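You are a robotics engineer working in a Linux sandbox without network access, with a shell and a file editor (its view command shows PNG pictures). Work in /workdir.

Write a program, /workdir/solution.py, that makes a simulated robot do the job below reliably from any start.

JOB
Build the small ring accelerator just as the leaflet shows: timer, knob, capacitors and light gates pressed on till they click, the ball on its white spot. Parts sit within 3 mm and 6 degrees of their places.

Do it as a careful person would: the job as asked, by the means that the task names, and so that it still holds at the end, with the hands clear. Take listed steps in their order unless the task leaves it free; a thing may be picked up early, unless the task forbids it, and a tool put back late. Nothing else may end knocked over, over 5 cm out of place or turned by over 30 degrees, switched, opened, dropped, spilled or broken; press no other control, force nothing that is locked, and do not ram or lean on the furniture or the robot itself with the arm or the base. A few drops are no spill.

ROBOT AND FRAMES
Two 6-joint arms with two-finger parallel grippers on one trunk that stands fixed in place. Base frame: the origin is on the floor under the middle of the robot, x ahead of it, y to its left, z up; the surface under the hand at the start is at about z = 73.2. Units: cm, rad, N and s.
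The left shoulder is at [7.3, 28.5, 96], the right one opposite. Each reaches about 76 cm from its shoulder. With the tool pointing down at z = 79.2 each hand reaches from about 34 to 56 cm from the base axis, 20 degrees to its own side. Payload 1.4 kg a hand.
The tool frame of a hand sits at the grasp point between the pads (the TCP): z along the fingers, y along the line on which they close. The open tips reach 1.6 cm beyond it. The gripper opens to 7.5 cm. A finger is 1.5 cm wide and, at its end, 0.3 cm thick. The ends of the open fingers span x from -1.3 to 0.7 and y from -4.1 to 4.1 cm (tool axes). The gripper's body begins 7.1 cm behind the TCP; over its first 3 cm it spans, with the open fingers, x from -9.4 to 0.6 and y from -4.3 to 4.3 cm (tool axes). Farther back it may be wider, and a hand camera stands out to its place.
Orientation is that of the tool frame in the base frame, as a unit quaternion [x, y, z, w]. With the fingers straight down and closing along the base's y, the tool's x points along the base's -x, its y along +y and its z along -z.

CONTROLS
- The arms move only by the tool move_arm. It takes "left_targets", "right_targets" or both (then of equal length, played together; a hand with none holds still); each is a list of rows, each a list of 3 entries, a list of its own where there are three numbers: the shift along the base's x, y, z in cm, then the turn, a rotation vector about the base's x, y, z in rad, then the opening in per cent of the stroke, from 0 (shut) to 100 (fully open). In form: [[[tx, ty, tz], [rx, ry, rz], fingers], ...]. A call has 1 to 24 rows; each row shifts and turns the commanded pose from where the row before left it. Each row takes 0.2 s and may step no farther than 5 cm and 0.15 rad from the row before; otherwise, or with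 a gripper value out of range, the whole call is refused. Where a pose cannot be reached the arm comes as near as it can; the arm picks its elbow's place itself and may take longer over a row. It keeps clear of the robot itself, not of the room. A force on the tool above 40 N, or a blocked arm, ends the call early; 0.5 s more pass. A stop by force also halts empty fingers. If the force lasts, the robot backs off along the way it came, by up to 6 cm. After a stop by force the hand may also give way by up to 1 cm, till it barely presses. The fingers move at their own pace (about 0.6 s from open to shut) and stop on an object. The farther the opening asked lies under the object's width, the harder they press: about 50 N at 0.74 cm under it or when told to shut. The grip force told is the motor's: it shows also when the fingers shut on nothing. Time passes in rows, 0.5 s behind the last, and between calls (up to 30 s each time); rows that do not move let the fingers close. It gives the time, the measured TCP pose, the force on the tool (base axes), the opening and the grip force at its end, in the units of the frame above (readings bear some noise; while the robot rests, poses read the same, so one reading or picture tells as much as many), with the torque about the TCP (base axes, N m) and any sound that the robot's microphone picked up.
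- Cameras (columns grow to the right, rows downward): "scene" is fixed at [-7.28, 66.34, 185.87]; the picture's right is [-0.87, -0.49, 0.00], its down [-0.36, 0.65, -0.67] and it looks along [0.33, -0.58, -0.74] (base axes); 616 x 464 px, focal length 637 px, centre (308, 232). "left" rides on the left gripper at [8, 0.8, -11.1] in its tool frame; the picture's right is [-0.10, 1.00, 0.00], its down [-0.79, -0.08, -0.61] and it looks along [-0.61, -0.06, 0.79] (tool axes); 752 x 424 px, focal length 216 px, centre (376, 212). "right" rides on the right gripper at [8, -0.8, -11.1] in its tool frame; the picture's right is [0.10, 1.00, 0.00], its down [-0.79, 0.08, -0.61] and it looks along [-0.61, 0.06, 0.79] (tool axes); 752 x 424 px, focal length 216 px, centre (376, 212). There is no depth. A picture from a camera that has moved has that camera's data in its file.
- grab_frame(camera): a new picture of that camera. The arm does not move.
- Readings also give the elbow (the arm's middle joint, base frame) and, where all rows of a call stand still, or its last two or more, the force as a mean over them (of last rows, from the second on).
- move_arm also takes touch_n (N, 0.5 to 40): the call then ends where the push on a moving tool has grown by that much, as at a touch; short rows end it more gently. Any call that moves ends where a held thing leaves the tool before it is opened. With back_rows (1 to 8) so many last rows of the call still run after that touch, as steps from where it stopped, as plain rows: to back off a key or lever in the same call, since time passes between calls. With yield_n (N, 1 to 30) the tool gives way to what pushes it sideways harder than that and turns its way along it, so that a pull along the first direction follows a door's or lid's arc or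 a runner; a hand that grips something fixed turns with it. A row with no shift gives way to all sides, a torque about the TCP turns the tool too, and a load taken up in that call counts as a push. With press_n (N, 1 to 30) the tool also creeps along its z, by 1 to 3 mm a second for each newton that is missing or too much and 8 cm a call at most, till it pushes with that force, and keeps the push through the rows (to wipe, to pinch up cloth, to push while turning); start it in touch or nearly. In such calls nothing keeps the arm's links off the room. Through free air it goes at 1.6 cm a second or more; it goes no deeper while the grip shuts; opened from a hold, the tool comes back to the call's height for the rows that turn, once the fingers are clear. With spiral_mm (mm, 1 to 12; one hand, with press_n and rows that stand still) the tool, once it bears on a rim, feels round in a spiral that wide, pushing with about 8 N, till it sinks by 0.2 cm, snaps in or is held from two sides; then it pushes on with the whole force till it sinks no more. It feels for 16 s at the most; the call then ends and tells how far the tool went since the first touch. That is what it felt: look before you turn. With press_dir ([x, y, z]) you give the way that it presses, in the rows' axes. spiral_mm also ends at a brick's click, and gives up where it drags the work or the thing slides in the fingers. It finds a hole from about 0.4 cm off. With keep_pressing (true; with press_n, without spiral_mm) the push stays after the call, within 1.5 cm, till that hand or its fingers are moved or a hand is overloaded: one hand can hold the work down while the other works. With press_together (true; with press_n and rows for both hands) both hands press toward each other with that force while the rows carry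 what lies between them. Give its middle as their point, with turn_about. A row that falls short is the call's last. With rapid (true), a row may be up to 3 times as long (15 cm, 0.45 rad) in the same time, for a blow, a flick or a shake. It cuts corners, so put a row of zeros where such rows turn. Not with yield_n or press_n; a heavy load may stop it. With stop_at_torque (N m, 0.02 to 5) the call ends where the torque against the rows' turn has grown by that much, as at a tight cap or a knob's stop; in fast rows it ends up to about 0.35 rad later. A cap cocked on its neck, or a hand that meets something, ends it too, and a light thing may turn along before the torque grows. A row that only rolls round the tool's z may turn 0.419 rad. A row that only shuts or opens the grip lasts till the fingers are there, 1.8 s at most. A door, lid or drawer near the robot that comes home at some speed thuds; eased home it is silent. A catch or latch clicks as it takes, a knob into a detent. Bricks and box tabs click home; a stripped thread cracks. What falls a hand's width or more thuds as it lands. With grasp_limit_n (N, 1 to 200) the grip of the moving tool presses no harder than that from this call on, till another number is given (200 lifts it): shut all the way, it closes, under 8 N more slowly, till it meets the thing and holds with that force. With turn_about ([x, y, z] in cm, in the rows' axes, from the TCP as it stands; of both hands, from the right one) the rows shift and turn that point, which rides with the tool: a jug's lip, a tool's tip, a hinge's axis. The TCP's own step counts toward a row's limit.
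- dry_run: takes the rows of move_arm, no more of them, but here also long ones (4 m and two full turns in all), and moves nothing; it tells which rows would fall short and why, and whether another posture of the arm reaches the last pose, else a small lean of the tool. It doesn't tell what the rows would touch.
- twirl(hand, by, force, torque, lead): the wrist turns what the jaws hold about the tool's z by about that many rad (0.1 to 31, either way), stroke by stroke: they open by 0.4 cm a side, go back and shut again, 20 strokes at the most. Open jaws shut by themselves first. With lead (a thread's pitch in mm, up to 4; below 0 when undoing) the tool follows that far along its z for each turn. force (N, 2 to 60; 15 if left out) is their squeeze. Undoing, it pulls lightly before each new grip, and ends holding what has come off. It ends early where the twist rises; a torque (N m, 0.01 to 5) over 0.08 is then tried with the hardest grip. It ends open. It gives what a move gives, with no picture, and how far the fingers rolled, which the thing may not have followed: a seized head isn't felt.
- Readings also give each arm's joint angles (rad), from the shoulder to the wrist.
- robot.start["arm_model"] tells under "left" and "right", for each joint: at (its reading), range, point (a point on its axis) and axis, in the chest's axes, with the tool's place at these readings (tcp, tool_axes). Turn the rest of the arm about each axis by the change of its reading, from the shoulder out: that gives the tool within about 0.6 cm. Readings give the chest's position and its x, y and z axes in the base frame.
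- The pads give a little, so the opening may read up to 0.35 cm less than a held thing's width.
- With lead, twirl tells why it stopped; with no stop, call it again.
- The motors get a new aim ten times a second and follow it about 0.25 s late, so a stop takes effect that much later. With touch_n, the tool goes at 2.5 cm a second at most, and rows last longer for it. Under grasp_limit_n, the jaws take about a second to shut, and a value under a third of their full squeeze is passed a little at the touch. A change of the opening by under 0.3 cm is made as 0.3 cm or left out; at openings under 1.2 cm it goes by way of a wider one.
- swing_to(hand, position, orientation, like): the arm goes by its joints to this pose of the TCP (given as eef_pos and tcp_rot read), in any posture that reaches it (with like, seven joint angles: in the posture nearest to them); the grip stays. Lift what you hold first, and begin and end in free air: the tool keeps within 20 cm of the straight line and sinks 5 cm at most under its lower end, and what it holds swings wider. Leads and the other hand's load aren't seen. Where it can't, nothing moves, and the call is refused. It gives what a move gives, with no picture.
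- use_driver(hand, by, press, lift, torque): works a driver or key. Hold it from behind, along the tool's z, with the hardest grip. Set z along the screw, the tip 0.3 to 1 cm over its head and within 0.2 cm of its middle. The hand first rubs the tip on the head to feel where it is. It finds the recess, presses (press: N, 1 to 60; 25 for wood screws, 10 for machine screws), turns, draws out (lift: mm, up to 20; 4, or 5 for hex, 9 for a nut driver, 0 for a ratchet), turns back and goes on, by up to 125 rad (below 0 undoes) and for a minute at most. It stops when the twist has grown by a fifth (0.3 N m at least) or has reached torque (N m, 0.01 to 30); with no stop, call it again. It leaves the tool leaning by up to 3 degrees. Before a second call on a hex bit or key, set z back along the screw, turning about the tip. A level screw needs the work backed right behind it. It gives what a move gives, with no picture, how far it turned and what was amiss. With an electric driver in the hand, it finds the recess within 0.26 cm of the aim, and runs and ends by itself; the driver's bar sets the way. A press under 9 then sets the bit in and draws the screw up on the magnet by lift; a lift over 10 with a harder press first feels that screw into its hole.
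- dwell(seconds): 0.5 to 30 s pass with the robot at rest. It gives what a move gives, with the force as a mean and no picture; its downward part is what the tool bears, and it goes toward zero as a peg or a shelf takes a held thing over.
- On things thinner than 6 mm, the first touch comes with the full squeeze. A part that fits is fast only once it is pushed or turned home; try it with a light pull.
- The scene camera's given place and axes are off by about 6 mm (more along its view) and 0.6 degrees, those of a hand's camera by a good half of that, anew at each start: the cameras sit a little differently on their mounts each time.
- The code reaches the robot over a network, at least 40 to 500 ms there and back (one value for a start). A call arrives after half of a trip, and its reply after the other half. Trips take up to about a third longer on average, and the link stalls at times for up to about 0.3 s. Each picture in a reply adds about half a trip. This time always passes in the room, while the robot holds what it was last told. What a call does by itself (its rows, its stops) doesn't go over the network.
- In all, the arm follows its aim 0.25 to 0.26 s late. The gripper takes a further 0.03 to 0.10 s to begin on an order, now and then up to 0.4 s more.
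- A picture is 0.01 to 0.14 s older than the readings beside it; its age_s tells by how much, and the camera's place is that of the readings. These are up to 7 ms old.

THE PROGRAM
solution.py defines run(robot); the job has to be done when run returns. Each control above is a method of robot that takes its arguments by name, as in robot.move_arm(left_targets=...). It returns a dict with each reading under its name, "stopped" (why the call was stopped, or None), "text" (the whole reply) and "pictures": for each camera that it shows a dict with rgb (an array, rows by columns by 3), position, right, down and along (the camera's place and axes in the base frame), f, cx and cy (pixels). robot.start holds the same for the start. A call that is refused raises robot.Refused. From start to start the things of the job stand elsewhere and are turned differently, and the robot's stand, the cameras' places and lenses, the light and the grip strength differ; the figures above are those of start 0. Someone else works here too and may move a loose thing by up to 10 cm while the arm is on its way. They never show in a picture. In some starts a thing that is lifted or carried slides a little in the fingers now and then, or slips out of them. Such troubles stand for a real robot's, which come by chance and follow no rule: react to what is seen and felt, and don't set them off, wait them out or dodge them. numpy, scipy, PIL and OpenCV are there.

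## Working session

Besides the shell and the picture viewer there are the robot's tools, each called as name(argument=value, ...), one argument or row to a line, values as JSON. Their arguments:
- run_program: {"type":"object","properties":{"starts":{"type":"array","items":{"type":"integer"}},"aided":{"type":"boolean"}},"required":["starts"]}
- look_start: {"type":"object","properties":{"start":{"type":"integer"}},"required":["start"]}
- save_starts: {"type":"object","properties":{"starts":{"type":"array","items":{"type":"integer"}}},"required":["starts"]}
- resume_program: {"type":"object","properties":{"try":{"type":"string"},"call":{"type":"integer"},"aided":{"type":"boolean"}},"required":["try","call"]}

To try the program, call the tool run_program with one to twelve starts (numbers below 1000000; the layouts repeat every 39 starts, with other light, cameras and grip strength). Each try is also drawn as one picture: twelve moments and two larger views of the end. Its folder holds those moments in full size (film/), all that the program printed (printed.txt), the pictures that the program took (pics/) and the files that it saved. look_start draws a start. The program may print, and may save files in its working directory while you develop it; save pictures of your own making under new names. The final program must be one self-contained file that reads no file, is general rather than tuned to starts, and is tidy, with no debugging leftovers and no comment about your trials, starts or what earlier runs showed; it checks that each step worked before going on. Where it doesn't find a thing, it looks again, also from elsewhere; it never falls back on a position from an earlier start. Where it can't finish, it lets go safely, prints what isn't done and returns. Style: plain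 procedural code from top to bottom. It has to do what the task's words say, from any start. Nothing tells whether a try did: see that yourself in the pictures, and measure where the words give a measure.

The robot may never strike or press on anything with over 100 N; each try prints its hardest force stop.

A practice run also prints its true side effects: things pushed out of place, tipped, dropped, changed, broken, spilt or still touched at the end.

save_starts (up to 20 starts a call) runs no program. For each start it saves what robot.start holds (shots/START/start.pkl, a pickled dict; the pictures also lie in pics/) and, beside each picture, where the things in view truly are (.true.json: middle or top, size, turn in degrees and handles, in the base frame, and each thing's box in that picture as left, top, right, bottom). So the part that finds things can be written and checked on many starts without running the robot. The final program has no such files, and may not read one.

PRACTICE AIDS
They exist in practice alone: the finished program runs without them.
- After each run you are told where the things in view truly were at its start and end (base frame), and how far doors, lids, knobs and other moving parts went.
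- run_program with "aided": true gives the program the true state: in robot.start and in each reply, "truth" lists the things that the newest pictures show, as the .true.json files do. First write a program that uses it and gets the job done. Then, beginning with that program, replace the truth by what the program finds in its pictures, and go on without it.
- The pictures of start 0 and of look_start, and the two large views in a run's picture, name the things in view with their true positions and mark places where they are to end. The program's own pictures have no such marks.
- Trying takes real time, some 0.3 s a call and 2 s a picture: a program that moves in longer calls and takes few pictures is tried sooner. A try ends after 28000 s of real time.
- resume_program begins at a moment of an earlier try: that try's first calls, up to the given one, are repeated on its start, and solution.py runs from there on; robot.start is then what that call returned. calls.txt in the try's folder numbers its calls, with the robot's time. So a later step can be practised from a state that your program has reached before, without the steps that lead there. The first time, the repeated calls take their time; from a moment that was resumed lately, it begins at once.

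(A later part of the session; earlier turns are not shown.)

```bash
cd /workdir; sed -n 1641,2130p solution.py
```

```text
# ---------------------------------------------------------------- looking

def wait(seconds):
    read_arms(world.robot.dwell(seconds=seconds))


def snap(arm):
    """A view from the hand's camera, taken when the arm has come to rest."""
    if arm.q[2] < LEAST_ELBOW + 0.08:
        wait(1)
    for _ in range(3):
        picture = world.robot.grab_frame(camera=arm.name)["pictures"][arm.name]
        view = make_view(arm, picture)
        if norm(stride(stated_tool(arm, arm.q) @ arm.stated_mount, camera_of(picture)) * [1, 1, 1, 20, 20, 20]) < 0.5:
            break
        wait(1)
    return view


def viewpoints(arm, target, distance, direction=(0, 0, -1)):
    """Free tool poses that show the target beside the gripper, each with how poorly it does so."""
    yaw, pitch, aside, away = (grid.ravel() for grid in np.meshgrid(
        np.arange(-180, 180, 15) * DEG, np.arange(10, 125, 12) * DEG, (-0.45, 0, 0.45), distance * np.array([1, 1.25, 1.6, 2])))
    mount = calibration(arm)[1]
    tools = turn("z", yaw) @ turn("y", -pitch) @ DOWN
    rays = unit(np.einsum("nij,nj->ni", (tools @ mount)[:, :3, :3], np.c_[aside, np.full(len(yaw), -0.35), np.ones(len(yaw))]))
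    tools[:, :3, 3] = target - away[:, None] * rays - (tools @ mount)[:, :3, 3]
    q = joints_for(arm, tools)
    k = np.flatnonzero((slack(q) > 0.12) & (rays[:, 2] < -0.35))
    if len(k):
        clear = in_sight(target - away[k, None] * rays[k], target) | (world.mat is None)
        k = k[clear & (travel_room(arm, q[k], widened(relief(), 1.4)) > 2)]
    costs = away[k] / distance + 2.5 * (1 - rays[k] @ unit(np.array(direction, float))) + 0.3 * abs(aside[k])
    return tools[k], q[k], costs


def look_at(target, distance, direction=(0, 0, -1), arms=None):
    """A view of the target by whichever hand gives the best one."""
    choices = []
    for arm in arms or world.arms:
        tools, q, costs = viewpoints(arm, target, distance, direction)
        costs = costs + 0.04 * norm(q - arm.q) + 0.25 * abs(q[:, 5])
        choices += [(costs[k], arm, tools[k]) for k in np.argsort(costs)[:1]]
    if not choices:
        raise Trouble("no camera can be brought there")
    _, arm, T = min(choices, key=lambda choice: choice[0])
    travel(arm, T)
    return snap(arm)


def find_board():
    """Looks over the table from above till the board is found."""
    for x, y in itertools.product((36, 42, 30), (-18, -34, -2, 14)):
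        with suppress(Trouble):
            if search_board(look_at(np.array([x, y, BOARD_TOP]), 34, (0.2, 0, -1), [world.arms[y < 0]])):
                world.board_known, world.board_lost = True, False
                return
    raise Trouble("the board is not to be found")


def calibrate(arm, count):
    """Shows the board to one hand camera in postures that differ as much as they can."""
    tools, q, costs = viewpoints(arm, board_pose()[:3, 3], 24)
    good = costs < costs.min() + 0.75
    tools, q, views = tools[good], q[good], []
    used = [q[costs[good].argmin()]]
    for _ in range(count - 1):
        used.append(q[norm((q[:, None] - np.array(used)) * [2, 2, 2, 1, 1, 0.7]).min(1).argmax()])
    for goal in [tool_at(arm, joints) for joints in used[:1] + sorted(used[1:], key=lambda joints: joints[5])]:
        with suppress(Trouble):
            travel(arm, goal)
            view = snap(arm)
            if (views and track_board(view)) or search_board(view):
                views.append(view)
    if len(views) < 4:
        raise Trouble(f"the {arm.name} arm cannot be calibrated")
    return views


def set_up(robot):
    world.__dict__.clear()
    world.robot, world.parts, world.built, world.arms = robot, [], BARE_BOARD, []
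    world.mat, world.upset = None, set()
    world.board_known = world.board_lost = world.clicked = False
    world.fixed = fixed_relief()
    world.state = np.zeros(48)
    world.doubt = np.diag(np.r_[ERROR_SPREAD, ERROR_SPREAD, 1, 1, 1, 1, 1, DEG] ** 2)
    for k, (name, side) in enumerate((("left", -1), ("right", 1))):
        world.arms.append(Record(name=name, side=side, slot=np.arange(21) + 21 * k, base=shift(6, -30 * side, 96),
                                 grip=STROKE, load=None, balance=np.zeros(3, np.float32), parked=False))
    read_arms(robot.start)
    for arm in world.arms:
        picture = robot.start["pictures"][arm.name]
        arm.aim = stated_tool(arm, arm.q)
        arm.mount = arm.stated_mount = inverse(stated_tool(arm, arm.q)) @ camera_of(picture)
        find_camera_mount(arm, make_view(arm, picture))


# ---------------------------------------------------------------- planning
# A move takes one part with one grasp either to its place or to a stop on the mat.

MARGINS = np.array([(0.2, np.inf), (0.4, 1.5), (0.8, 0.5), (1.6, 0.2)])
STOP_COST = 3.0
PLAY = {"take": 1.0, "fetch": 2.2, "stop": 1.0, "place": 0.6}
# To fetch a far part the jaws may meet it askew; it turns to lie flat between them.
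SKEWS = [(shift(z=1) @ turn("z", roll * DEG) @ turn("x", lean * DEG) @ shift(z=-1), 1 + np.hypot(roll, lean) / 8)
         for roll in (-24, -12, 0, 12, 24) for lean in (-24, -12, 0, 12, 24) if 0 < np.hypot(roll, lean) < 30]


def relief_levels(part):
    heights = relief(part)
    return np.array([widened(heights, margin) for margin in MARGINS[:, 0]])


def opened_hands(arm, openings):
    shut = hand_cloud(arm, 0)
    return shut + np.minimum(openings, STROKE)[:, None, None] * (hand_cloud(arm, 1) - shut)


def posture_costs(arm, kind, tools, q, purpose):
    """Joints near their limits, a straight elbow and leaning tools are poor; at a place, so is a slanting view."""
    costs = 8 * (0.16 - slack(q)).clip(0)
    costs += (6 if purpose == "place" else 1.5) * (0.9 - q[:, 2]).clip(0) + 12 * (0.68 - q[:, 2]).clip(0)
    lean = np.arccos(-tools[:, 2, 2].clip(-1, 1))
    if purpose != "place":
        return costs + 0.4 * lean ** 2
    slant = np.arccos(tools[:, 2, :3] @ unit(arm.mount[:3, 3]))
    if kind is BALL:
        # The fingers are to close along the track, so that they keep the ball from rolling when it is let go.
        # Its distance from the camera is known only roughly, which does no harm in a view from straight above.
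        return costs + 12 * (tools[:, :3, 1] @ board_pose()[:3, 1]) ** 2 + 20 * slant ** 2
    return costs + (lean / (0.3 if kind.clicks else 0.5)) ** 2 + 1.5 * slant ** 2


def blind_costs(arm, kind, T, tools):
    """The robot's own shelf may hide a part from the hand's camera, at the grasp or above it."""
    eyes, middle = (tools @ arm.mount)[:, :3, 3], middle_of(kind, T)
    return sum(5.0 * ~in_sight(eyes + [-0.5, 0, up], middle - [back, 0, 0]) for up in (0, 5) for back in (0, min(kind.radius, 2)))


def viable_grasps(kind, T, purpose, skew=np.eye(4)):
    """The twins and grasps that come from above and clear both the part itself and its ground."""
    own = np.full(RELIEF_SIZE, MAT_TOP - 0.4, np.float32)
    raise_relief(own, kind.shape, T)
    tools = (T @ kind.twins)[:, None] @ (kind.tools @ skew)
    twin, grasp = np.nonzero((tools[..., 2, 2] < -0.45) & (abs(tools[..., 2, 1]) < 0.3))
    free = headroom(own, carry(tools[twin, grasp], opened_hands(world.arms[0], kind.widths[grasp] + PLAY[purpose]))) > 0
    return twin[free], grasp[free]


def grasp_costs(kind, T, levels, purpose, skew=np.eye(4), viable=None):
    """For each arm and grasp: its cost on a part with pose T, and on which twin of that pose."""
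    twin, grasp = viable or viable_grasps(kind, T, purpose, skew)
    tools = (T @ kind.twins)[twin] @ kind.tools[grasp] @ skew
    costs = np.full((2, len(kind.twins), len(kind.tools)), np.inf)
    for arm, table in zip(world.arms, costs):
        q, raised = joints_for(arm, np.array([tools, shift(z=2 + kind.engage) @ tools]))
        k = np.flatnonzero((slack(q) > 0.04) & (slack(raised) > 0.03))
        if len(k):
            hands = opened_hands(arm, kind.widths[grasp[k]] + PLAY[purpose])
            rooms = headroom(levels, carry(tools[k], hands))
            cost = posture_costs(arm, kind, tools[k], q[k], purpose)
            if T[0, 3] < SHELF_EDGE + 14:
                rooms = np.minimum(rooms, 10 * headroom(ROBOT_BODY, carry(stated_tool(arm, q[k]), hands)))
                cost += blind_costs(arm, kind, T, tools[k])
            if purpose != "place":
                eyes = (tools[k] @ arm.mount)[:, :3, 3]
                cost += sum(2.0 * ~in_sight(eyes + [0, 0, up], middle_of(kind, T), levels[0]) for up in (0, 5))
            cost += 3 * (0.4 - rooms[0]).clip(0)
            cost += np.where(rooms < 0.12, MARGINS[:, 1:], 0).sum(0)
            table[twin[k], grasp[k]] = np.where(headroom(levels[-1], arm_cloud(arm, q[k])) > 0.5, cost, np.inf)
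    return costs.min(1), costs.argmin(1)


def stops_for(kind, rest, levels):
    """Poses in which a part can be set down on free bits of the mat."""
    free = (levels[0] < MAT_TOP + 0.05) & on_mat(RELIEF_X, RELIEF_Y, 0.5)
    room = cv2.distanceTransform(free.astype(np.uint8), cv2.DIST_L2, 5) * GRAIN
    stops, points = [], kind.shape.points[::2]
    for arms in (world.arms, world.arms[1:]):
        away = np.max([abs(np.hypot(RELIEF_X - arm.base[0, 3], RELIEF_Y - arm.base[1, 3]) - 36) for arm in arms], 0)
        merit = np.where(room > 2.5, np.minimum(room, kind.radius + 5) - 0.3 * (away - 4).clip(0), -np.inf)
        for _ in range(5):
            cell = np.unravel_index(merit.argmax(), merit.shape)
            if np.isfinite(merit[cell]):
                x, y = RELIEF_X[cell], RELIEF_Y[cell]
                merit[np.hypot(RELIEF_X - x, RELIEF_Y - y) < 4] = -np.inf
                poses = shift(x, y, MAT_TOP) @ turn("z", np.arange(0, 360 / len(kind.twins), 30) * DEG) @ rest
                clouds = carry(poses, points)
                stops += list(poses[(headroom(levels[2], clouds) > -0.1) & on_mat(clouds[..., 0], clouds[..., 1], 0.3).all(1)])
    return stops


def rests_of(kind):
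    """The ways in which a part may be set down; any will do for a kind that has been upset."""
    return kind.rests if kind.name in world.upset else kind.rests[:kind.usual_rests]


def free_places(kind):
    return [place for place in kind.places if all(part.place is not place for part in world.parts)]


def plan_move(part, places):
    """The first move of the cheapest way to bring a part to one of the places or, without any, out of the way."""
    kind, levels = part.kind, relief_levels(part)
    ways = [(*grasp_costs(kind, part.pose, levels, "take"), np.eye(4), 0.0)]
    if kind is not BALL and (ways[0][0] + kind.costs + part.blame).min() > 3:
        ways += [(*grasp_costs(kind, part.pose, levels, "fetch", skew), skew, cost) for skew, cost in SKEWS]
    offers = np.array([costs + extra for costs, _, _, extra in ways])
    taking = offers.min(0) + kind.costs + part.blame
    if not np.isfinite(taking).any():
        return None
    ends = [board_pose() @ shift(z=0.4 * kind.drop) @ place for place in places]
    tables = [grasp_costs(kind, T, levels, "place") for T in ends]
    totals = np.array([costs for costs, _ in tables] + [np.full(taking.shape, np.inf)])
    stop_cost = STOP_COST + part.stops
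    if (taking + totals).min() > taking.min() + totals.min() + stop_cost + 0.5 or not np.isfinite(totals).any():
        for rest in rests_of(kind):
            viable = viable_grasps(kind, shift(30, 0, MAT_TOP) @ rest, "stop")
            stops = [T for T in stops_for(kind, rest, levels) if places or norm(T[:2, 3] - part.pose[:2, 3]) > 8]
            tables += [grasp_costs(kind, T, levels, "stop", viable=viable) for T in stops]
            ends += stops
        at_stops = np.array([costs for costs, _ in tables[len(places):]]).reshape(-1, *taking.shape)
        direct = totals[:-1]
        onward = np.full(len(at_stops), np.inf if places else 0.0)
        for _ in range(4):
            totals = np.concatenate([direct, at_stops + stop_cost + onward[:, None, None], totals[-1:]])
            onward = np.minimum(onward, (at_stops + kind.costs + totals.min(0)).min((1, 2)))
    end, a, g = np.unravel_index((taking + totals).argmin(), totals.shape)
    if not np.isfinite(taking[a, g] + totals[end, a, g]):
        return None
    _, twins, skew, askew = ways[offers[:, a, g].argmin()]
    twin_here, twin_there = kind.twins[twins[a, g]], kind.twins[tables[end][1][a, g]]
    return Record(part=part, arm=world.arms[a], index=(a, g), grasp=twin_here @ kind.tools[g], skew=skew,
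                  width=kind.widths[g], play=PLAY["fetch" if askew else "take"], twin=twin_there @ inverse(twin_here),
                  place=places[end] if end < len(places) else None, end=ends[end], cost=taking[a, g] + totals[end, a, g])


def blame_for(move):
    """What a move that fails adds to the cost of its grasp and of those like it."""
    kind, (a, g) = move.part.kind, move.index
    unlike = norm(((kind.twins @ kind.tools[g])[:, None] - kind.tools)[..., :3, :].reshape(len(kind.twins), -1, 12)).min(0)
    return np.outer(np.where(np.arange(2) == a, 1, 0.3), np.exp(-unlike ** 2))


def in_the_way(part):
    """The nearest loose part of the kit without which this one could be moved."""
    others = [other for other in world.parts if other is not part and other.pose is not None and other.kind.places]
    for other in sorted(others, key=lambda other: norm(other.pose[:3, 3] - part.pose[:3, 3]))[:4]:
        T, other.pose = other.pose, None
        move = plan_move(part, free_places(part.kind))
        other.pose = T
        if move is not None:
            return other
    return None


def ways_to_push(part):
    """The free shifts along the table that leave a part easier to grip, with their costs, the best ones first."""
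    kind, levels, T = part.kind, relief_levels(part), laid_down(part.kind, part.pose)
    ground = widened(np.where(ROBOT_BODY > 0, MAT_TOP - MAT_THICKNESS, relief(part)).astype(np.float32), 0.2)

    def cost_at(end):
        reach = min(norm((end - arm.base)[:2, 3]) for arm in world.arms)
        from_shelf = np.hypot(end[0, 3] - SHELF_EDGE + 8, max(abs(end[1, 3]) - SHELF_HALF, 0)) - 8
        grasp = min((grasp_costs(kind, end, levels, "take")[0] + kind.costs + part.blame).min(), 15)
        return max(reach - 60, 0) + 3 * max(6 - from_shelf, 0) + 0.15 * (grasp + norm((end - board_pose())[:2, 3]))

    offers, staying = [], cost_at(T)
    for heading, length in itertools.product(np.arange(0, 360, 15) * DEG, (3, 5)):
        way = length * np.array([np.cos(heading), np.sin(heading), 0])
        end = shift(*way) @ T
        room = headroom(ground, carry(shift(*np.outer(way, np.linspace(0.2, 1, 6))) @ T, kind.shape.points[::2])).min()
        if room > -0.3 and may_lie_at(*middle_of(kind, end)[:2]):
            gain = staying - cost_at(end)
            tried = sum(unit(way) @ unit(other) > 0.8 for other in part.vain_pushes)
            offers += [(2 * (room < -0.1) + 3 * tried - gain, way)] * int(gain > 0.1 * length)
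    return sorted(offers, key=lambda offer: offer[0])


def plan_push(part):
    """The arm, the tool pose with the shut fingertips behind the part or else on it, and the shift to push it by."""
    kind, middle = part.kind, middle_of(part.kind, part.pose)
    heights, others = widened(relief(), 0.2), widened(relief(part), 0.4)
    top = carry(part.pose, kind.shape.points)[:, 2].max() - middle[2]
    yaw, lean, roll, behind = (grid.ravel() for grid in np.meshgrid(
        np.arange(0, 360, 15) * DEG, np.array([15, 35, 48, 55, 60]) * DEG, np.arange(0, 360, 30) * DEG,
        np.arange(-2.5, kind.radius + 2, 0.5)))
    turns = turn("z", yaw) @ turn("y", lean) @ DOWN @ turn("z", roll) @ shift(z=0.6 - FINGER_TIP)
    offers = []
    for (way_cost, way), arm in itertools.product(ways_to_push(part)[:20], world.arms):
        hand, tools = hand_cloud(arm, 0), shift(*(middle - np.outer(behind, unit(way))).T) @ turns
        k = np.flatnonzero(slack(joints_for(arm, tools)) > 0.04)
        lifts = 0.1 - headroom(heights, carry(tools[k], hand[hand[:, 2] > -2.2]))
        tools = shift(z=lifts) @ tools[k]
        q = joints_for(arm, np.array([tools, shift(*way) @ tools, shift(z=1.5) @ tools]))
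        costs = way_cost + 4 * lifts.clip(0) + 0.3 * abs(behind[k]) + 3 * (behind[k] < 0.5)
        costs += lean[k] ** 2 + 8 * (0.3 - slack(q).min(0)).clip(0)
        usable = (slack(q).min(0) > 0.04) & (lifts < top + 1) & ((behind[k] > 0) | (lifts > top))
        k = np.argsort(np.where(usable, costs, np.inf))[:min(usable.sum(), 1500)]
        body = hand[hand[:, 2] < -0.5]
        rooms = [headroom(others, carry(shift(*share * way) @ tools[k], body)) for share in (0, 0.5, 1)]
        rooms += [headroom(ROBOT_BODY, carry(stated_tool(arm, q[0, k]), hand)), headroom(others, arm_cloud(arm, q[0, k]))]
        offers += [(costs[i], arm, tools[i], way) for i in k[np.min(rooms, 0) > 0.4][:1]]
    return min(offers, key=lambda offer: offer[0])[1:] if offers else None


def stop_for_load(arm):
    """The best stop for the part as it sits in the hand."""
    kind = Record(**{**vars(arm.load.kind), "tools": inverse(arm.in_hand)[None], "widths": np.array([arm.width])})
    levels, a, offers = relief_levels(arm.load), int(arm is world.arms[1]), []
    for rest in rests_of(kind):
        viable = viable_grasps(kind, shift(30, 0, MAT_TOP) @ rest, "stop")
        for T in stops_for(kind, rest, levels):
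            costs, twins = grasp_costs(kind, T, levels, "stop", viable=viable)
            offers.append((costs[a, 0], T @ kind.twins[twins[a, 0]]))
    cost, T = min(offers, key=lambda offer: offer[0], default=(np.inf, None))
    if not np.isfinite(cost):
        raise Trouble("there is no room to set the part down")
    return T


# ---------------------------------------------------------------- keeping track of the parts

BY_SIZE = [BLUE_COIL, ORANGE_COIL, TIMER, CAPACITOR, CURVE, CLIP, DISC, GATE, KNOB, BALL]


def gather(views):
    for view, part in itertools.product(views, lost_parts()):
        if part.kind is BALL and BALL.name in world.upset and not loose(ORANGE_COIL):
            search_track(view, part)
    for kind in BY_SIZE:
        collect(views, kind)
    for part, view in itertools.product(world.parts, views):
        if part.kind is CAPACITOR and part.pose is not None and part.top_known < 1:
            note_print(view, part)


def seek(kinds, spots):
    """Looks at one spot after another, each from its direction, while parts of these kinds are lost."""
    for x, y, direction in spots:
        if not any(part.kind in kinds for part in lost_parts()):
            return
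        with suppress(Trouble):
            gather([look_at(np.array([x, y, MAT_TOP + 1]), 22, direction)])


def seek_nearby():
    """Looks for parts that have just been lost, round where they were last."""
    for part in lost_parts():
        if part.last is not None:
            seek([part.kind], [(*part.last[:2], direction) for direction in ((0, 0, -1), (0, 0.6, -1), (0, -0.6, -1))])
            part.last = None


def seek_everywhere(kinds):
    front, back, right, left = world.mat
    ys = sorted(np.linspace(right + 10, left - 6, 6), key=lambda y: -y if kinds[0] in (CURVE, CLIP) else y)
    seek(kinds, [(x, y, direction) for direction in ((0.2, 0, -1), (0.3, 0.6, -1), (0.3, -0.6, -1))
                 for side in (ys[:3], ys[3:]) for x in (back + 3, front + 7, (front + back) / 2) for y in side])


def survey():
    """Finds the board, calibrates both arms on it, and finds the mat, the fixtures and the parts."""
    find_board()
    views = []
    for arm in world.arms[::-1]:
        views += calibrate(arm, 7)
    x, y, _ = world.state[BOARD.slot]
    for arm in world.arms:
        for ahead, aside in ((-7, 26), (13, 26), (13, 44), (-7, 44)):
            with suppress(Trouble):
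                views.insert(0, look_at(np.array([x + ahead, y - arm.side * aside, MAT_TOP]), 26, arms=[arm]))
                track_board(views[0])
    for view in views:
        view.pose = camera_at(view.arm, view.q)
    world.mat = find_mat(views)
    world.leaflet, world.spools = find_fixtures(views)
    world.fixed = fixed_relief()
    world.parts = [Record(kind=kind, pose=None, last=None, place=None, blame=0, stops=0, failures=0, misses=0,
                          doubted=[], vain_pushes=[]) for kind in BY_SIZE for _ in kind.places or [None]]
    gather(views)
    for kinds in ([CURVE, CLIP], [kind for kind in STEPS if kind not in (CURVE, CLIP)]):
        seek_everywhere(kinds)


def laid_down(kind, T):
    """The resting pose nearest to T."""
    rest = max(kind.rests, key=lambda rest: rest[2, :3] @ T[2, :3])
    R, (x, y, _) = T @ inverse(rest), middle_of(kind, T)
    return shift(x, y, ground_height(x, y)) @ turn("z", np.arctan2(R[1, 0] - R[0, 1], R[0, 0] + R[1, 1])) @ rest


def lose(part, T):
    part.last, part.pose = middle_of(part.kind, T), None


def recheck(view, part, thorough):
    """Fits a loose part afresh near where it was; if thorough, in whichever way it may lie there."""
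    kind, back = part.kind, inverse(view.pose)
    middle = middle_of(kind, back @ part.pose)
    evidence, screens = setting(view, part, back @ part.pose)
    T, reach = laid_down(kind, part.pose), int(view.focal / middle[2]) + 1
    starts = [slid(view, kind, T, likeness(view, kind, back @ T, evidence, reach)[1]), part.pose]
    fit = max((fit_resting(view, kind, start, evidence, screens) for start in starts[:1 + thorough]), key=lambda f: f.merit)
    if thorough:
        other = search_part(view, kind, evidence, project(view, middle), reach, screens, fit.match < 0.62 or kind.name in world.upset)
        if other and other.merit > fit.merit + 0.02:
            return other
    return fit


def update(part, fit):
    """Takes over a new fit, keeping what is known of a capacitor's top."""
    along = part.pose[:3, 2] @ fit.pose[:3, 2]
    part.pose, part.doubt = fit.pose, fit.doubt
    if part.kind is CAPACITOR and along < -0.8:
        swap_ends(part)
    elif along < 0.8:
        part.top_known = 0.0
    usual = part.kind.rests[:part.kind.usual_rests] @ part.kind.twins[:, None]
    if (usual[..., 2, :3] @ fit.pose[2, :3]).max() < 0.8:
        world.upset.add(part.kind.name)


def in_track(part):
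    return part.kind is BALL and part.pose[2, 3] > BOARD_TOP + 2


def review(view, target):
    """Brings the target and its neighbours up to date; those that are not there count as lost."""
    if in_track(target) and search_track(view, target) is not None:
        return
    track_mat(view, screens_of(view, surroundings(view)))
    centre = middle_of(target.kind, target.pose)
    near = [part for part in world.parts if part.pose is not None and norm(middle_of(part.kind, part.pose) - centre) < 16]
    for part in sorted(near, key=lambda part: part is target):
        if part is target or shows(view, middle_of(part.kind, part.pose)):
            fit = recheck(view, part, part is target)
            if fit.match > (max(0.58 - 0.03 * part.failures, 0.43) if part is target else 0.72) and fit.score > 0.42:
                update(part, fit)
            elif part is target or fit.match < 0.2:
                lose(part, part.pose)
    gather([view])


def find_top(part):
    """Looks at the ends of a capacitor till it is clear which one bears the print."""
    for side in (1, -1, 1, -1):
        if part.pose is not None and part.top_known < 0.3:
            review(look_at(middle_of(part.kind, part.pose), 17, side * part.pose[:3, 2] + [0, 0, -0.9]), part)


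# ---------------------------------------------------------------- taking and setting down

def holds(arm, width):
    return abs(arm.opening - width + 0.1) < 0.55


def height_over(arm, T):
    return tool_now(arm)[2, 3] - T[2, 3]


def above(arm, T, height):
    """The pose so far above T, or as far as the arm can go."""
    poses = shift(z=height * np.array([1, 0.75, 0.5, 0.35])) @ T
    return poses[(slack(joints_for(arm, poses)) > 0.02).argmax()]


def approach(move):
    """Looks at the part from above its grasp, and makes sure that the planned move still suits."""
    arm, part, before = move.arm, move.part, move.part.pose
    withdraw(arm)
    arm.grip = min(move.width + move.play, STROKE)
    travel(arm, above(arm, part.pose @ move.grasp @ move.skew, 5))
    review(snap(arm), part)
    if part.pose is None:
        raise Trouble("the part is not where it was")
    twin = min(part.kind.twins, key=lambda twin: norm(gap(before, part.pose @ twin)[3:]))
    part.pose, part.doubt = part.pose @ twin, restated(part.doubt, inverse(twin))
    T = part.pose @ move.grasp @ move.skew
    room = headroom(widened(relief(part), 0.2), carry(T, hand_cloud(arm, arm.grip)))
    if norm(gap(before, part.pose) * [1, 1, 1, 6, 6, 6]) > 2 or room < 0.02 or slack(joints_for(arm, T)) < -0.05:
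        raise Trouble("the grasp does not suit the part as it lies")


def look_between(arm, part):
    """Brings the part's pose up to date by a picture from its grasp, and gives the covariance."""
    view = snap(arm)
```

```bash
cd /workdir; sed -n 2131,2601p solution.py
```

```text
    seen = inverse(view.pose) @ part.pose
    fit = refit(view, part, seen, part.doubt + spread(0.05, 0.3 * DEG), resting_doubt(part.kind, part.pose, 0.4), [seen])
    if fit.match < 0.35 and fit.score < 0.4 or fit.score < 0.2:
        if part.failures < 3:
            raise Trouble("the part does not show between the fingers")
        # Other parts may hide it from so low down; then it is left to the fingers to tell.
        return part.doubt + spread(0.15, 2 * DEG)
    part.pose = view.pose @ fit.pose
    return fit.doubt


def straddle(arm, part, grasp):
    """Brings the open fingers from above to the grasp, and gives the covariance of the part's pose."""
    T = part.pose @ grasp
    if lower(arm, T, 0, 0.8):
        ease(arm, arm.free_lag)
        if height_over(arm, T) > 0.35:
            raise Trouble("the fingers have met something")
    settle(arm, T, 2, 0.2, 2)
    doubt = look_between(arm, part)
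    settle(arm, part.pose @ grasp, 2, 0.24, 4, 0.9)
    if part.kind is BALL:
        # In the track, the tips reach the ball's middle only when they touch the walls.
        lower(arm, part.pose @ grasp, -0.7, 0.3)
        ease(arm, arm.free_lag)
    return doubt


def straddle_ball(arm, ball, grasp):
    """Sets the fingertips down on either side of the ball, and gives the covariance of its pose.

    A picture hardly tells how far off the ball lies; the height at which the tips meet the ground does.
    """
    sight_line, errors = (ball.pose - camera_at(arm, arm.q))[:3, 3], []
    for depth in (0.33, 0.28, 0.22, 0.15):
        T = ball.pose @ pose((0, 0, 0), grasp[:3, :3]) @ shift(-0.05, 0, 0.4 - FINGER_TIP)
        if not lower(arm, T, 0.6, 0.8):
            settle(arm, shift(z=height_over(arm, T)) @ T, 1, 0.15, 3)
            lower(arm, T, -1.6, 0.3)
        ease(arm, arm.free_lag)
        hand = hand_cloud(arm, arm.opening)
        error = min(z - ground_height(x, y) for x, y, z in carry(tool_now(arm), hand[hand[:, 2] > 1]))
        if abs(error) < 0.7:
            errors.append(error)
        height = ground_height(*ball.pose[:2, 3]) + BALL_RADIUS + np.mean(errors or [0])
        ball.pose = shift(*sight_line * (height - ball.pose[2, 3]) / sight_line[2]) @ ball.pose
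        doubt = look_between(arm, ball)
        x, y, z = (inverse(tool_now(arm)) @ ball.pose)[:3, 3]
        if abs(x + 0.15) < 0.8 - depth and abs(y) < 0.35 and z < FINGER_TIP - depth:
            return doubt
        rise(arm, 0.7)
    raise Trouble("the fingertips do not get round the ball")


def take(move):
    """Grips the part and notes how it sits in the hand."""
    arm, part, grasp = move.arm, move.part, move.grasp @ move.skew
    T = part.pose @ grasp
    settle(arm, shift(z=height_over(arm, T)) @ T, 2, 0.4, 2)
    doubt = (straddle_ball if part.kind is BALL and not in_track(part) else straddle)(arm, part, grasp)
    set_grip(arm, 0, grasp_limit_n=part.kind.squeeze)
    if not holds(arm, move.width):
        set_grip(arm, move.width + move.play)
        raise Trouble("the fingers have not shut on the part")
    # The pads centre the part between them and turn it to lie flat on them.
    offset = gap(move.grasp, inverse(part.pose) @ tool_now(arm)) * [1, 0, 1, 0, 1, 0]
    arm.in_hand = arm.usual_hold = inverse(move.grasp @ nudge(offset))
    seating = spread((0.04, 0.06, 0.04), np.array([1.2, 1.2, 2.2]) * DEG) * (1 + 30 * (move.play > PLAY["take"]))
    arm.hold_doubt = doubt + restated(seating, move.grasp @ shift(z=1))
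    arm.load, arm.width, arm.origin, part.pose = part, move.width, part.pose, None


def leave_shelf(arm):
    """Brings a part that has lain under the robot's shelf out from there."""
    x, y, _ = carry(tool_now(arm) @ arm.in_hand, arm.load.kind.shape.points).T
    depth = SHELF_EDGE + 2 - x[abs(y) < SHELF_HALF + 2].min(initial=np.inf)
    if depth > 0:
        T = shift(z=3.8) @ tool_now(arm)
        glide(arm, T)
        glide(arm, shift(x=depth) @ T)


def swung_fit(view, fit):
    """A clearly better fit of the part in the hand, swung far round between the pads, if there is one."""
    arm, kind = view.arm, view.arm.load.kind
    pads = inverse(calibration(arm)[1]) @ shift(z=0.8)
    evidence, screens = setting(view, arm.load, fit.pose, 0.5)
    poses = [pads @ shift(x, 0, z) @ turn("y", angle * DEG) @ shift(z=-0.8) @ arm.usual_hold
             for angle in range(-90, 91, 15) for x in (-0.7, 0, 0.7) for z in (-0.7, 0, 0.7)]
    for T in sorted(poses, key=lambda T: -likeness(view, kind, T, evidence, 3)[0])[:6]:
        doubt = restated(spread((0.4, 0.04, 0.4), np.array([1.5, 10, 1.5]) * DEG), inverse(T) @ pads)
        other = fit_part(view, kind, T, doubt, evidence, screens)
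        if other.match > 0.6 and other.merit > fit.merit + (0 if fit.match > 0.6 else 0.25):
            fit, other.shifted = other, True
    return fit


def study_load(view):
    """Fits the part in the hand, allowing for it having slid the way its weight pulls, now or when it was lifted."""
    arm, hold = view.arm, view.arm.usual_hold
    if not holds(arm, arm.width):
        raise Trouble("the part has left the fingers")
    mount, pads = calibration(arm)[1], shift(z=1)
    downs = np.c_[[-arm.origin[2, :3], -(tool_now(arm) @ hold)[2, :3]], np.zeros((2, 3))]
    tight = arm.hold_doubt + 0.1 ** 2 * downs.T @ downs
    swing = restated(spread((0.1, 0.04, 0.1), np.array([1.5, 6, 1.5]) * DEG), inverse(hold) @ pads)
    wide = arm.hold_doubt + 0.4 ** 2 * downs.T @ downs + swing
    starts = [inverse(mount) @ pads @ turn("y", angle * DEG) @ inverse(pads) @ hold @ nudge(slide * downs.mean(0))
              for angle in (0, -9, 9) for slide in (0, 0.3, 0.6)]
    fit = refit(view, arm.load, starts[0], tight, wide, starts)
    if fit.match < 0.5 and arm.load.kind is not BALL:
        fit = swung_fit(view, fit)
    arm.in_hand = mount @ fit.pose
    if fit.shifted:
        arm.usual_hold, arm.hold_doubt = arm.in_hand, 2 * fit.doubt


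def tool_for(arm, end):
    """The tool pose that brings the part in the hand to a pose close by."""
    T = end @ inverse(arm.in_hand)
    if norm(gap(tool_now(arm), T)[3:]) > 20 * DEG:
        raise Trouble("the part has turned in the fingers")
    return T


def let_go(arm):
    """Opens the fingers as wide as there is room for, and draws them up."""
    part, T, heights = arm.load, tool_now(arm), widened(relief(), 0.2)
    plays = [play for play in (1.8, 1.3, 0.9) if headroom(heights, carry(T, hand_cloud(arm, arm.width + play))) > 0]
    set_grip(arm, arm.width + max(plays, default=PLAY["place"]))
    part.pose, arm.load = T @ arm.in_hand, None
    withdraw(arm, 4)


def set_down(arm, end):
    """Sets the part in the hand down on the table."""
    part = arm.load
    travel(arm, above(arm, end @ inverse(arm.in_hand), 2.5))
    view = snap(arm)
    track_mat(view, screens_of(view, surroundings(view)))
    study_load(view)
    T = tool_for(arm, end)
    if headroom(relief(), carry(T, hand_cloud(arm, arm.opening))) < -0.35:
        raise Trouble("the hand would come down before the part")
    if not lower(arm, T, 0.6, 0.8):
        settle(arm, shift(z=0.6) @ T, 5, 0.25, 3)
        lower(arm, T, -0.8, 0.3, 0.15)
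    ease(arm, arm.free_lag)
    if tool_now(arm)[2, 3] > T[2, 3] + 0.95:
        raise Trouble("something lies under the part")
    let_go(arm)
    part.pose = laid_down(part.kind, part.pose)
    part.stops += 1


def push(part):
    """Pushes a part that no grasp suits a little way along the table with the tips of the shut fingers."""
    kind, middle = part.kind, middle_of(part.kind, part.pose)
    plan = None if kind is BALL else plan_push(part)
    if plan is None:
        review(look_at(middle, 17), part)
        raise Trouble("no grasp suits the part")
    arm, T, way = plan
    withdraw(arm)
    set_grip(arm, 0)
    travel(arm, above(arm, T, 3))
    review(snap(arm), part)
    if part.pose is None or norm(middle_of(kind, part.pose) - middle) > 1.5:
        return
    T = shift(*middle_of(kind, part.pose) - middle) @ T
    settle(arm, shift(z=height_over(arm, T)) @ T, 1, 0.2, 3)
    on_top = carry(T, [(0, 0, FINGER_TIP)])[0, 2] > middle[2]
    lower(arm, T, -0.7 if on_top else -0.3, 0.5)
    T, first = pose(np.r_[T[:2, 3], tool_now(arm)[2, 3]], T[:3, :3]), lag(arm)
    for share in np.linspace(0.25, 1, 4):
        if glide(arm, shift(*share * way) @ T) or norm((lag(arm) - first)[:3]) > 2.5:
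            break
    ease(arm, arm.free_lag)
    part.pose = shift(*0.5 * (tool_now(arm) - T)[:2, 3]) @ part.pose
    withdraw(arm, 3)
    review(look_at(middle_of(kind, part.pose), 17), part)
    stayed = part.pose is not None and norm(middle_of(kind, part.pose) - middle) < 1.2
    part.vain_pushes = part.vain_pushes + [way] if stayed else []


def recover(arm):
    """After trouble, leaves the hand empty and clear of the work."""
    wait(0.5)
    part = arm.load
    for choose in (stop_for_load, lambda arm: arm.origin):
        with suppress(Trouble):
            if arm.load is not None and holds(arm, arm.width):
                set_down(arm, choose(arm))
    if arm.load is not None:
        T = tool_now(arm)
        if holds(arm, arm.width):
            glide(arm, shift(z=MAT_TOP - T[2, 3]) @ T, touch_n=8)
            set_grip(arm, arm.width + PLAY["take"])
        world.upset.add(part.kind.name)
        lose(part, T @ arm.in_hand)
        arm.load = None
    if not arm.parked:
        withdraw(arm)


# ---------------------------------------------------------------- building

def board_in(view):
    """The board's pose as this view shows it."""
    screens = screens_of(view, surroundings(view, built=False))[2:]
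    fit = track_board(view, screens)
    if fit is None:
        unsettle(BOARD, 0.4, 1.5 * DEG)
        fit = track_board(view, screens) or search_board(view)
    if fit is None:
        world.board_lost = True
        raise Trouble("the board is not where it was")
    return view.pose @ fit.pose


def sight(move):
    """The tool pose that puts the part in the hand on its place, by a picture of both."""
    view = snap(move.arm)
    study_load(view)
    return tool_for(move.arm, board_in(view) @ move.place @ move.twin)


def learn_from_touch(arm, T):
    """Corrects the hold and the tool's goal by the height at which the part has met a rim.

    A picture is least sure along its line of sight, so that is where the error is put.
    """
    error = min(height_over(arm, T) - arm.load.kind.rims, key=abs)
    if not 0.07 < abs(error) < 0.45:
        return T
    sight_line = arm.in_hand[:3, 3] - calibration(arm)[1][:3, 3]
    change = shift(*sight_line * (error - 0.07 * np.sign(error)) / max(-T[2, :3] @ sight_line, 5))
    arm.in_hand, arm.usual_hold = change @ arm.in_hand, change @ arm.usual_hold
    return T @ inverse(change)


def feel_in(arm, T, floor, depth):
    """Circles about the goal, ever wider, with the command so far below the tool, till the part has sunk to a height."""
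    radius, goal = 0.35, T
    for _ in range(12):
        height = height_over(arm, T)
        if world.clicked or height < floor or radius > 0.85:
            return
        step = stride(tool_now(arm), goal).clip(-0.3, 0.3)
        step[2] = arm.free_lag[2] - depth - lag(arm)[2]
        circle(arm, step, radius)
        radius += 0.12
        if height - height_over(arm, T) > 0.15:
            radius, goal = 0.3, pose(tool_now(arm)[:3, 3], T[:3, :3])


def press_home(arm, T, force):
    """Pushes ever harder, keeping the tool upright, till the part clicks."""
    while not world.clicked and arm.force[2] < force and arm.free_lag[2] - lag(arm)[2] < 7 and height_over(arm, T) > -0.7:
        if send(arm, [stride(tool_now(arm), pose(tool_now(arm)[:3, 3] - [0, 0, 0.7], T[:3, :3])), np.zeros(6)]):
            break


def draw_out(arm, T, height):
    """Lifts a part that has not gone home, shaking it loose if it jams; tells whether it has come free."""
    for radius in (0.3, 0.5, 0.5):
        if not rise(arm, max(height - height_over(arm, T), 0.3)):
            return True
        circle(arm, np.array([0, 0, 0.9, 0, 0, 0]), radius)
        ease(arm, arm.free_lag)
    return False


def insert(move):
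    """Brings the part in the hand onto its place, and gives the tool's goal; the part is still held afterwards."""
    arm, kind = move.arm, move.part.kind
    size, hover, seated = 0.8 * kind.radius, kind.engage + kind.drop + 0.35, kind.drop + 0.3
    aside = shift(*move.end[:3, 0] * kind.berth)
    travel(arm, above(arm, move.end @ move.twin @ inverse(arm.in_hand), hover + 1.2))
    T = sight(move)
    settle(arm, aside @ shift(z=hover + 0.9) @ T, size, 0.25, 3)
    free = True
    for attempt, force in enumerate((26, 29, 32, 35)):
        if free and not lower(arm, aside @ T, hover + 0.2, 0.5):
            T = sight(move)
            settle(arm, aside @ shift(z=hover) @ T, size, 0.07, 6)
            if not (kind.berth and lower(arm, aside @ T, kind.engage - 0.5, 0.3)):
                lower(arm, T, -0.6, 0.3, min(kind.engage, PIN_HEIGHT) - 0.4)
        if not world.clicked and seated < height_over(arm, T) < hover + 0.1:
            T = learn_from_touch(arm, T)
            # A capacitor needs a push from its socket's rim on, so a light touch does not find the socket.
            if kind is not CAPACITOR:
                feel_in(arm, T, seated, 0.35)
            elif attempt:
                feel_in(arm, T, 0.45, 1.3)
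        if kind.clicks and height_over(arm, T) < (hover + 0.1 if kind is CAPACITOR else max(seated, kind.engage - 0.45)):
            press_home(arm, T, force)
        sunk = height_over(arm, T) < max(seated, 0.6)
        ease(arm, arm.free_lag)
        if world.clicked if kind.clicks else sunk:
            return T
        T = sight(move)
        free = draw_out(arm, T, hover + 0.7)
    if free:
        raise Trouble("the part does not go onto its place")


def cage_ball(arm, T):
    """Lets the ball drop into the track between the barely opened fingers, which then nudge it to the middle."""
    settle(arm, shift(z=height_over(arm, T)) @ T, 0.5, 0.07, 6)
    for play in (0.3, -0.04, 0.3):
        set_grip(arm, arm.width + play)
        wait(0.8)


def assign(part, place):
    """Counts a part as built in on a place or, without one, as loose."""
    part.pose, part.place = None, place
    built = [(other.kind.shape, other.place) for other in world.parts if other.place is not None]
    world.built = joined([(BARE_BOARD, shift())] + built)


def check_seat(view, part):
    """A part that the view does not show on its place is loose again, where it lies."""
    T = inverse(view.pose) @ board_in(view) @ part.place
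    fit = refit(view, part, T, spread(0.05, 0.7 * DEG), spread(0.5, 8 * DEG), [T, T @ shift(z=0.6)])
    if fit.match < 0.4 or norm(gap(T, fit.pose) * [1, 1, 1, 3, 3, 1]) > 0.35:
        assign(part, None)
        part.pose, part.doubt = view.pose @ fit.pose, fit.doubt
        raise Trouble("the part does not sit on its place")


def check_ball(view, ball):
    """The ball is loose again unless it shows on its spot, in this view or else in one from the side."""
    spot = ball.place
    assign(ball, None)
    lose(ball, board_pose() @ spot)
    for side in (0, 1, -1):
        found = search_track(look_at(ball.last, 17, 0.6 * side * board_pose()[:3, 1] - [0, 0, 1]) if side else view, ball)
        if found is not None and norm((found - spot)[:2, 3]) < 0.21:
            return assign(ball, spot)
        if found is not None and side:
            break
    world.upset.add(BALL.name)
    raise Trouble("the ball does not lie on its spot")


def build_in(move):
    """Puts the part in the hand on its place. A click vouches for it; all others are looked at."""
    world.clicked = False
    try:
        T = insert(move)
        if move.part.kind is BALL:
            cage_ball(move.arm, T)
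    except Trouble:
        if not (move.part.kind.clicks and world.clicked):
            raise
    let_go(move.arm)
    assign(move.part, move.place)
    if move.part.kind is BALL:
        check_ball(snap(move.arm), move.part)
    elif not (move.part.kind.clicks and world.clicked):
        check_seat(snap(move.arm), move.part)


def perform(move):
    part = move.part
    part.blame = part.blame + part.failures * blame_for(move)
    approach(move)
    take(move)
    part.misses = 0
    leave_shelf(move.arm)
    if move.place is None:
        set_down(move.arm, move.end @ move.twin)
    else:
        build_in(move)
    part.blame = 0


def advance(part):
    """One move toward building a part in."""
    if part.kind.colour == "pale" and part.misses > 2:
        # Much else is pale, so what cannot be gripped may not be the part at all.
        lose(part, part.pose)
        part.misses, part.doubted = 0, part.doubted + [part.last]
        return
    part.failures += 1
    part.misses += 1
    if part.kind is CAPACITOR:
        find_top(part)
    if part.pose is None:
        return
    move = plan_move(part, free_places(part.kind))
    if move is None:
        other = in_the_way(part)
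        move = other and plan_move(other, [])
    if move is None or move.play > PLAY["take"] and part.failures % 4 == 3:
        push(part)
    else:
        perform(move)
    part.failures -= 1


def loose(kind):
    return [part for part in world.parts if part.kind is kind and part.place is None]


def build(kind):
    """Builds in all parts of a kind, taking each up afresh after trouble."""
    for _ in range(16 + 8 * len(kind.places)):
        if not loose(kind):
            return
        try:
            if world.board_lost:
                find_board()
            seek_nearby()
            found = [part for part in loose(kind) if part.pose is not None]
            if found:
                advance(min(found, key=lambda part: (part.failures, -part.stops, norm(part.pose[:2, 3] - board_pose()[:2, 3]))))
            else:
                seek_everywhere([kind])
                for part in loose(kind):
                    if part.pose is None:
                        world.upset.add(kind.name)
                        part.doubted = []
        except Trouble as trouble:
            print(f"Taking up the {kind.name} afresh: {trouble}.")
            for arm in world.arms:
                recover(arm)


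# ---------------------------------------------------------------- the job

def prepare():
    """Surveys the table, and starts over if that fails."""
    for _ in range(2):
        try:
            return survey()
        except Trouble as trouble:
            print(f"Surveying again: {trouble}.")
            for arm in world.arms:
                recover(arm)
    survey()


def finish():
    """Leaves both hands empty and clear of the work."""
    for step, arm in itertools.product((recover, park), world.arms):
        try:
            step(arm)
        except (Trouble, world.robot.Refused) as trouble:
            print(f"The {arm.name} hand may not be clear: {trouble}.")


def run(robot):
    set_up(robot)
    try:
        prepare()
        for kind in STEPS:
            build(kind)
            if loose(kind):
                break
    except (Trouble, robot.Refused) as trouble:
        print(f"Stopped: {trouble}.")
    finally:
        finish()
    missing = [part.kind.name for part in world.parts if part.kind.places and part.place is None]
    if missing or not world.parts:
        print("Not built in:", ", ".join(missing) or "all parts")
    else:
        print("The accelerator is built.")
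```

```bash
cd /workdir; cp solution.py v/final_run31.py; ls runs | sed 's/.*_start//' | sort -n | uniq | tr '\n' ' '; ls shots | sort -n | tr '\n' ' '
```

```text
0 1 2 3 4 5 6 7 8 10 12 14 15 16 17 19 20 21 22 23 24 25 26 27 28 29 30 31 32 33 34 35 36 37 38 39 40 41 42 43 44 45 46 47 48 54 55 58 78 79 80 81 82 83 84 85 86 87 88 89 90 91 92 93 94 95 96 97 98 99 108 111 118 122 130 131 132 133 136 161 171 175 210 0 1 2 3 4 5 6 7 8 9 10 11 12 13 14 15 16 17 18 19 20 21 22 23 24 25 26 27 28 29 30 31 32 33 34 35 36 37 38 
```

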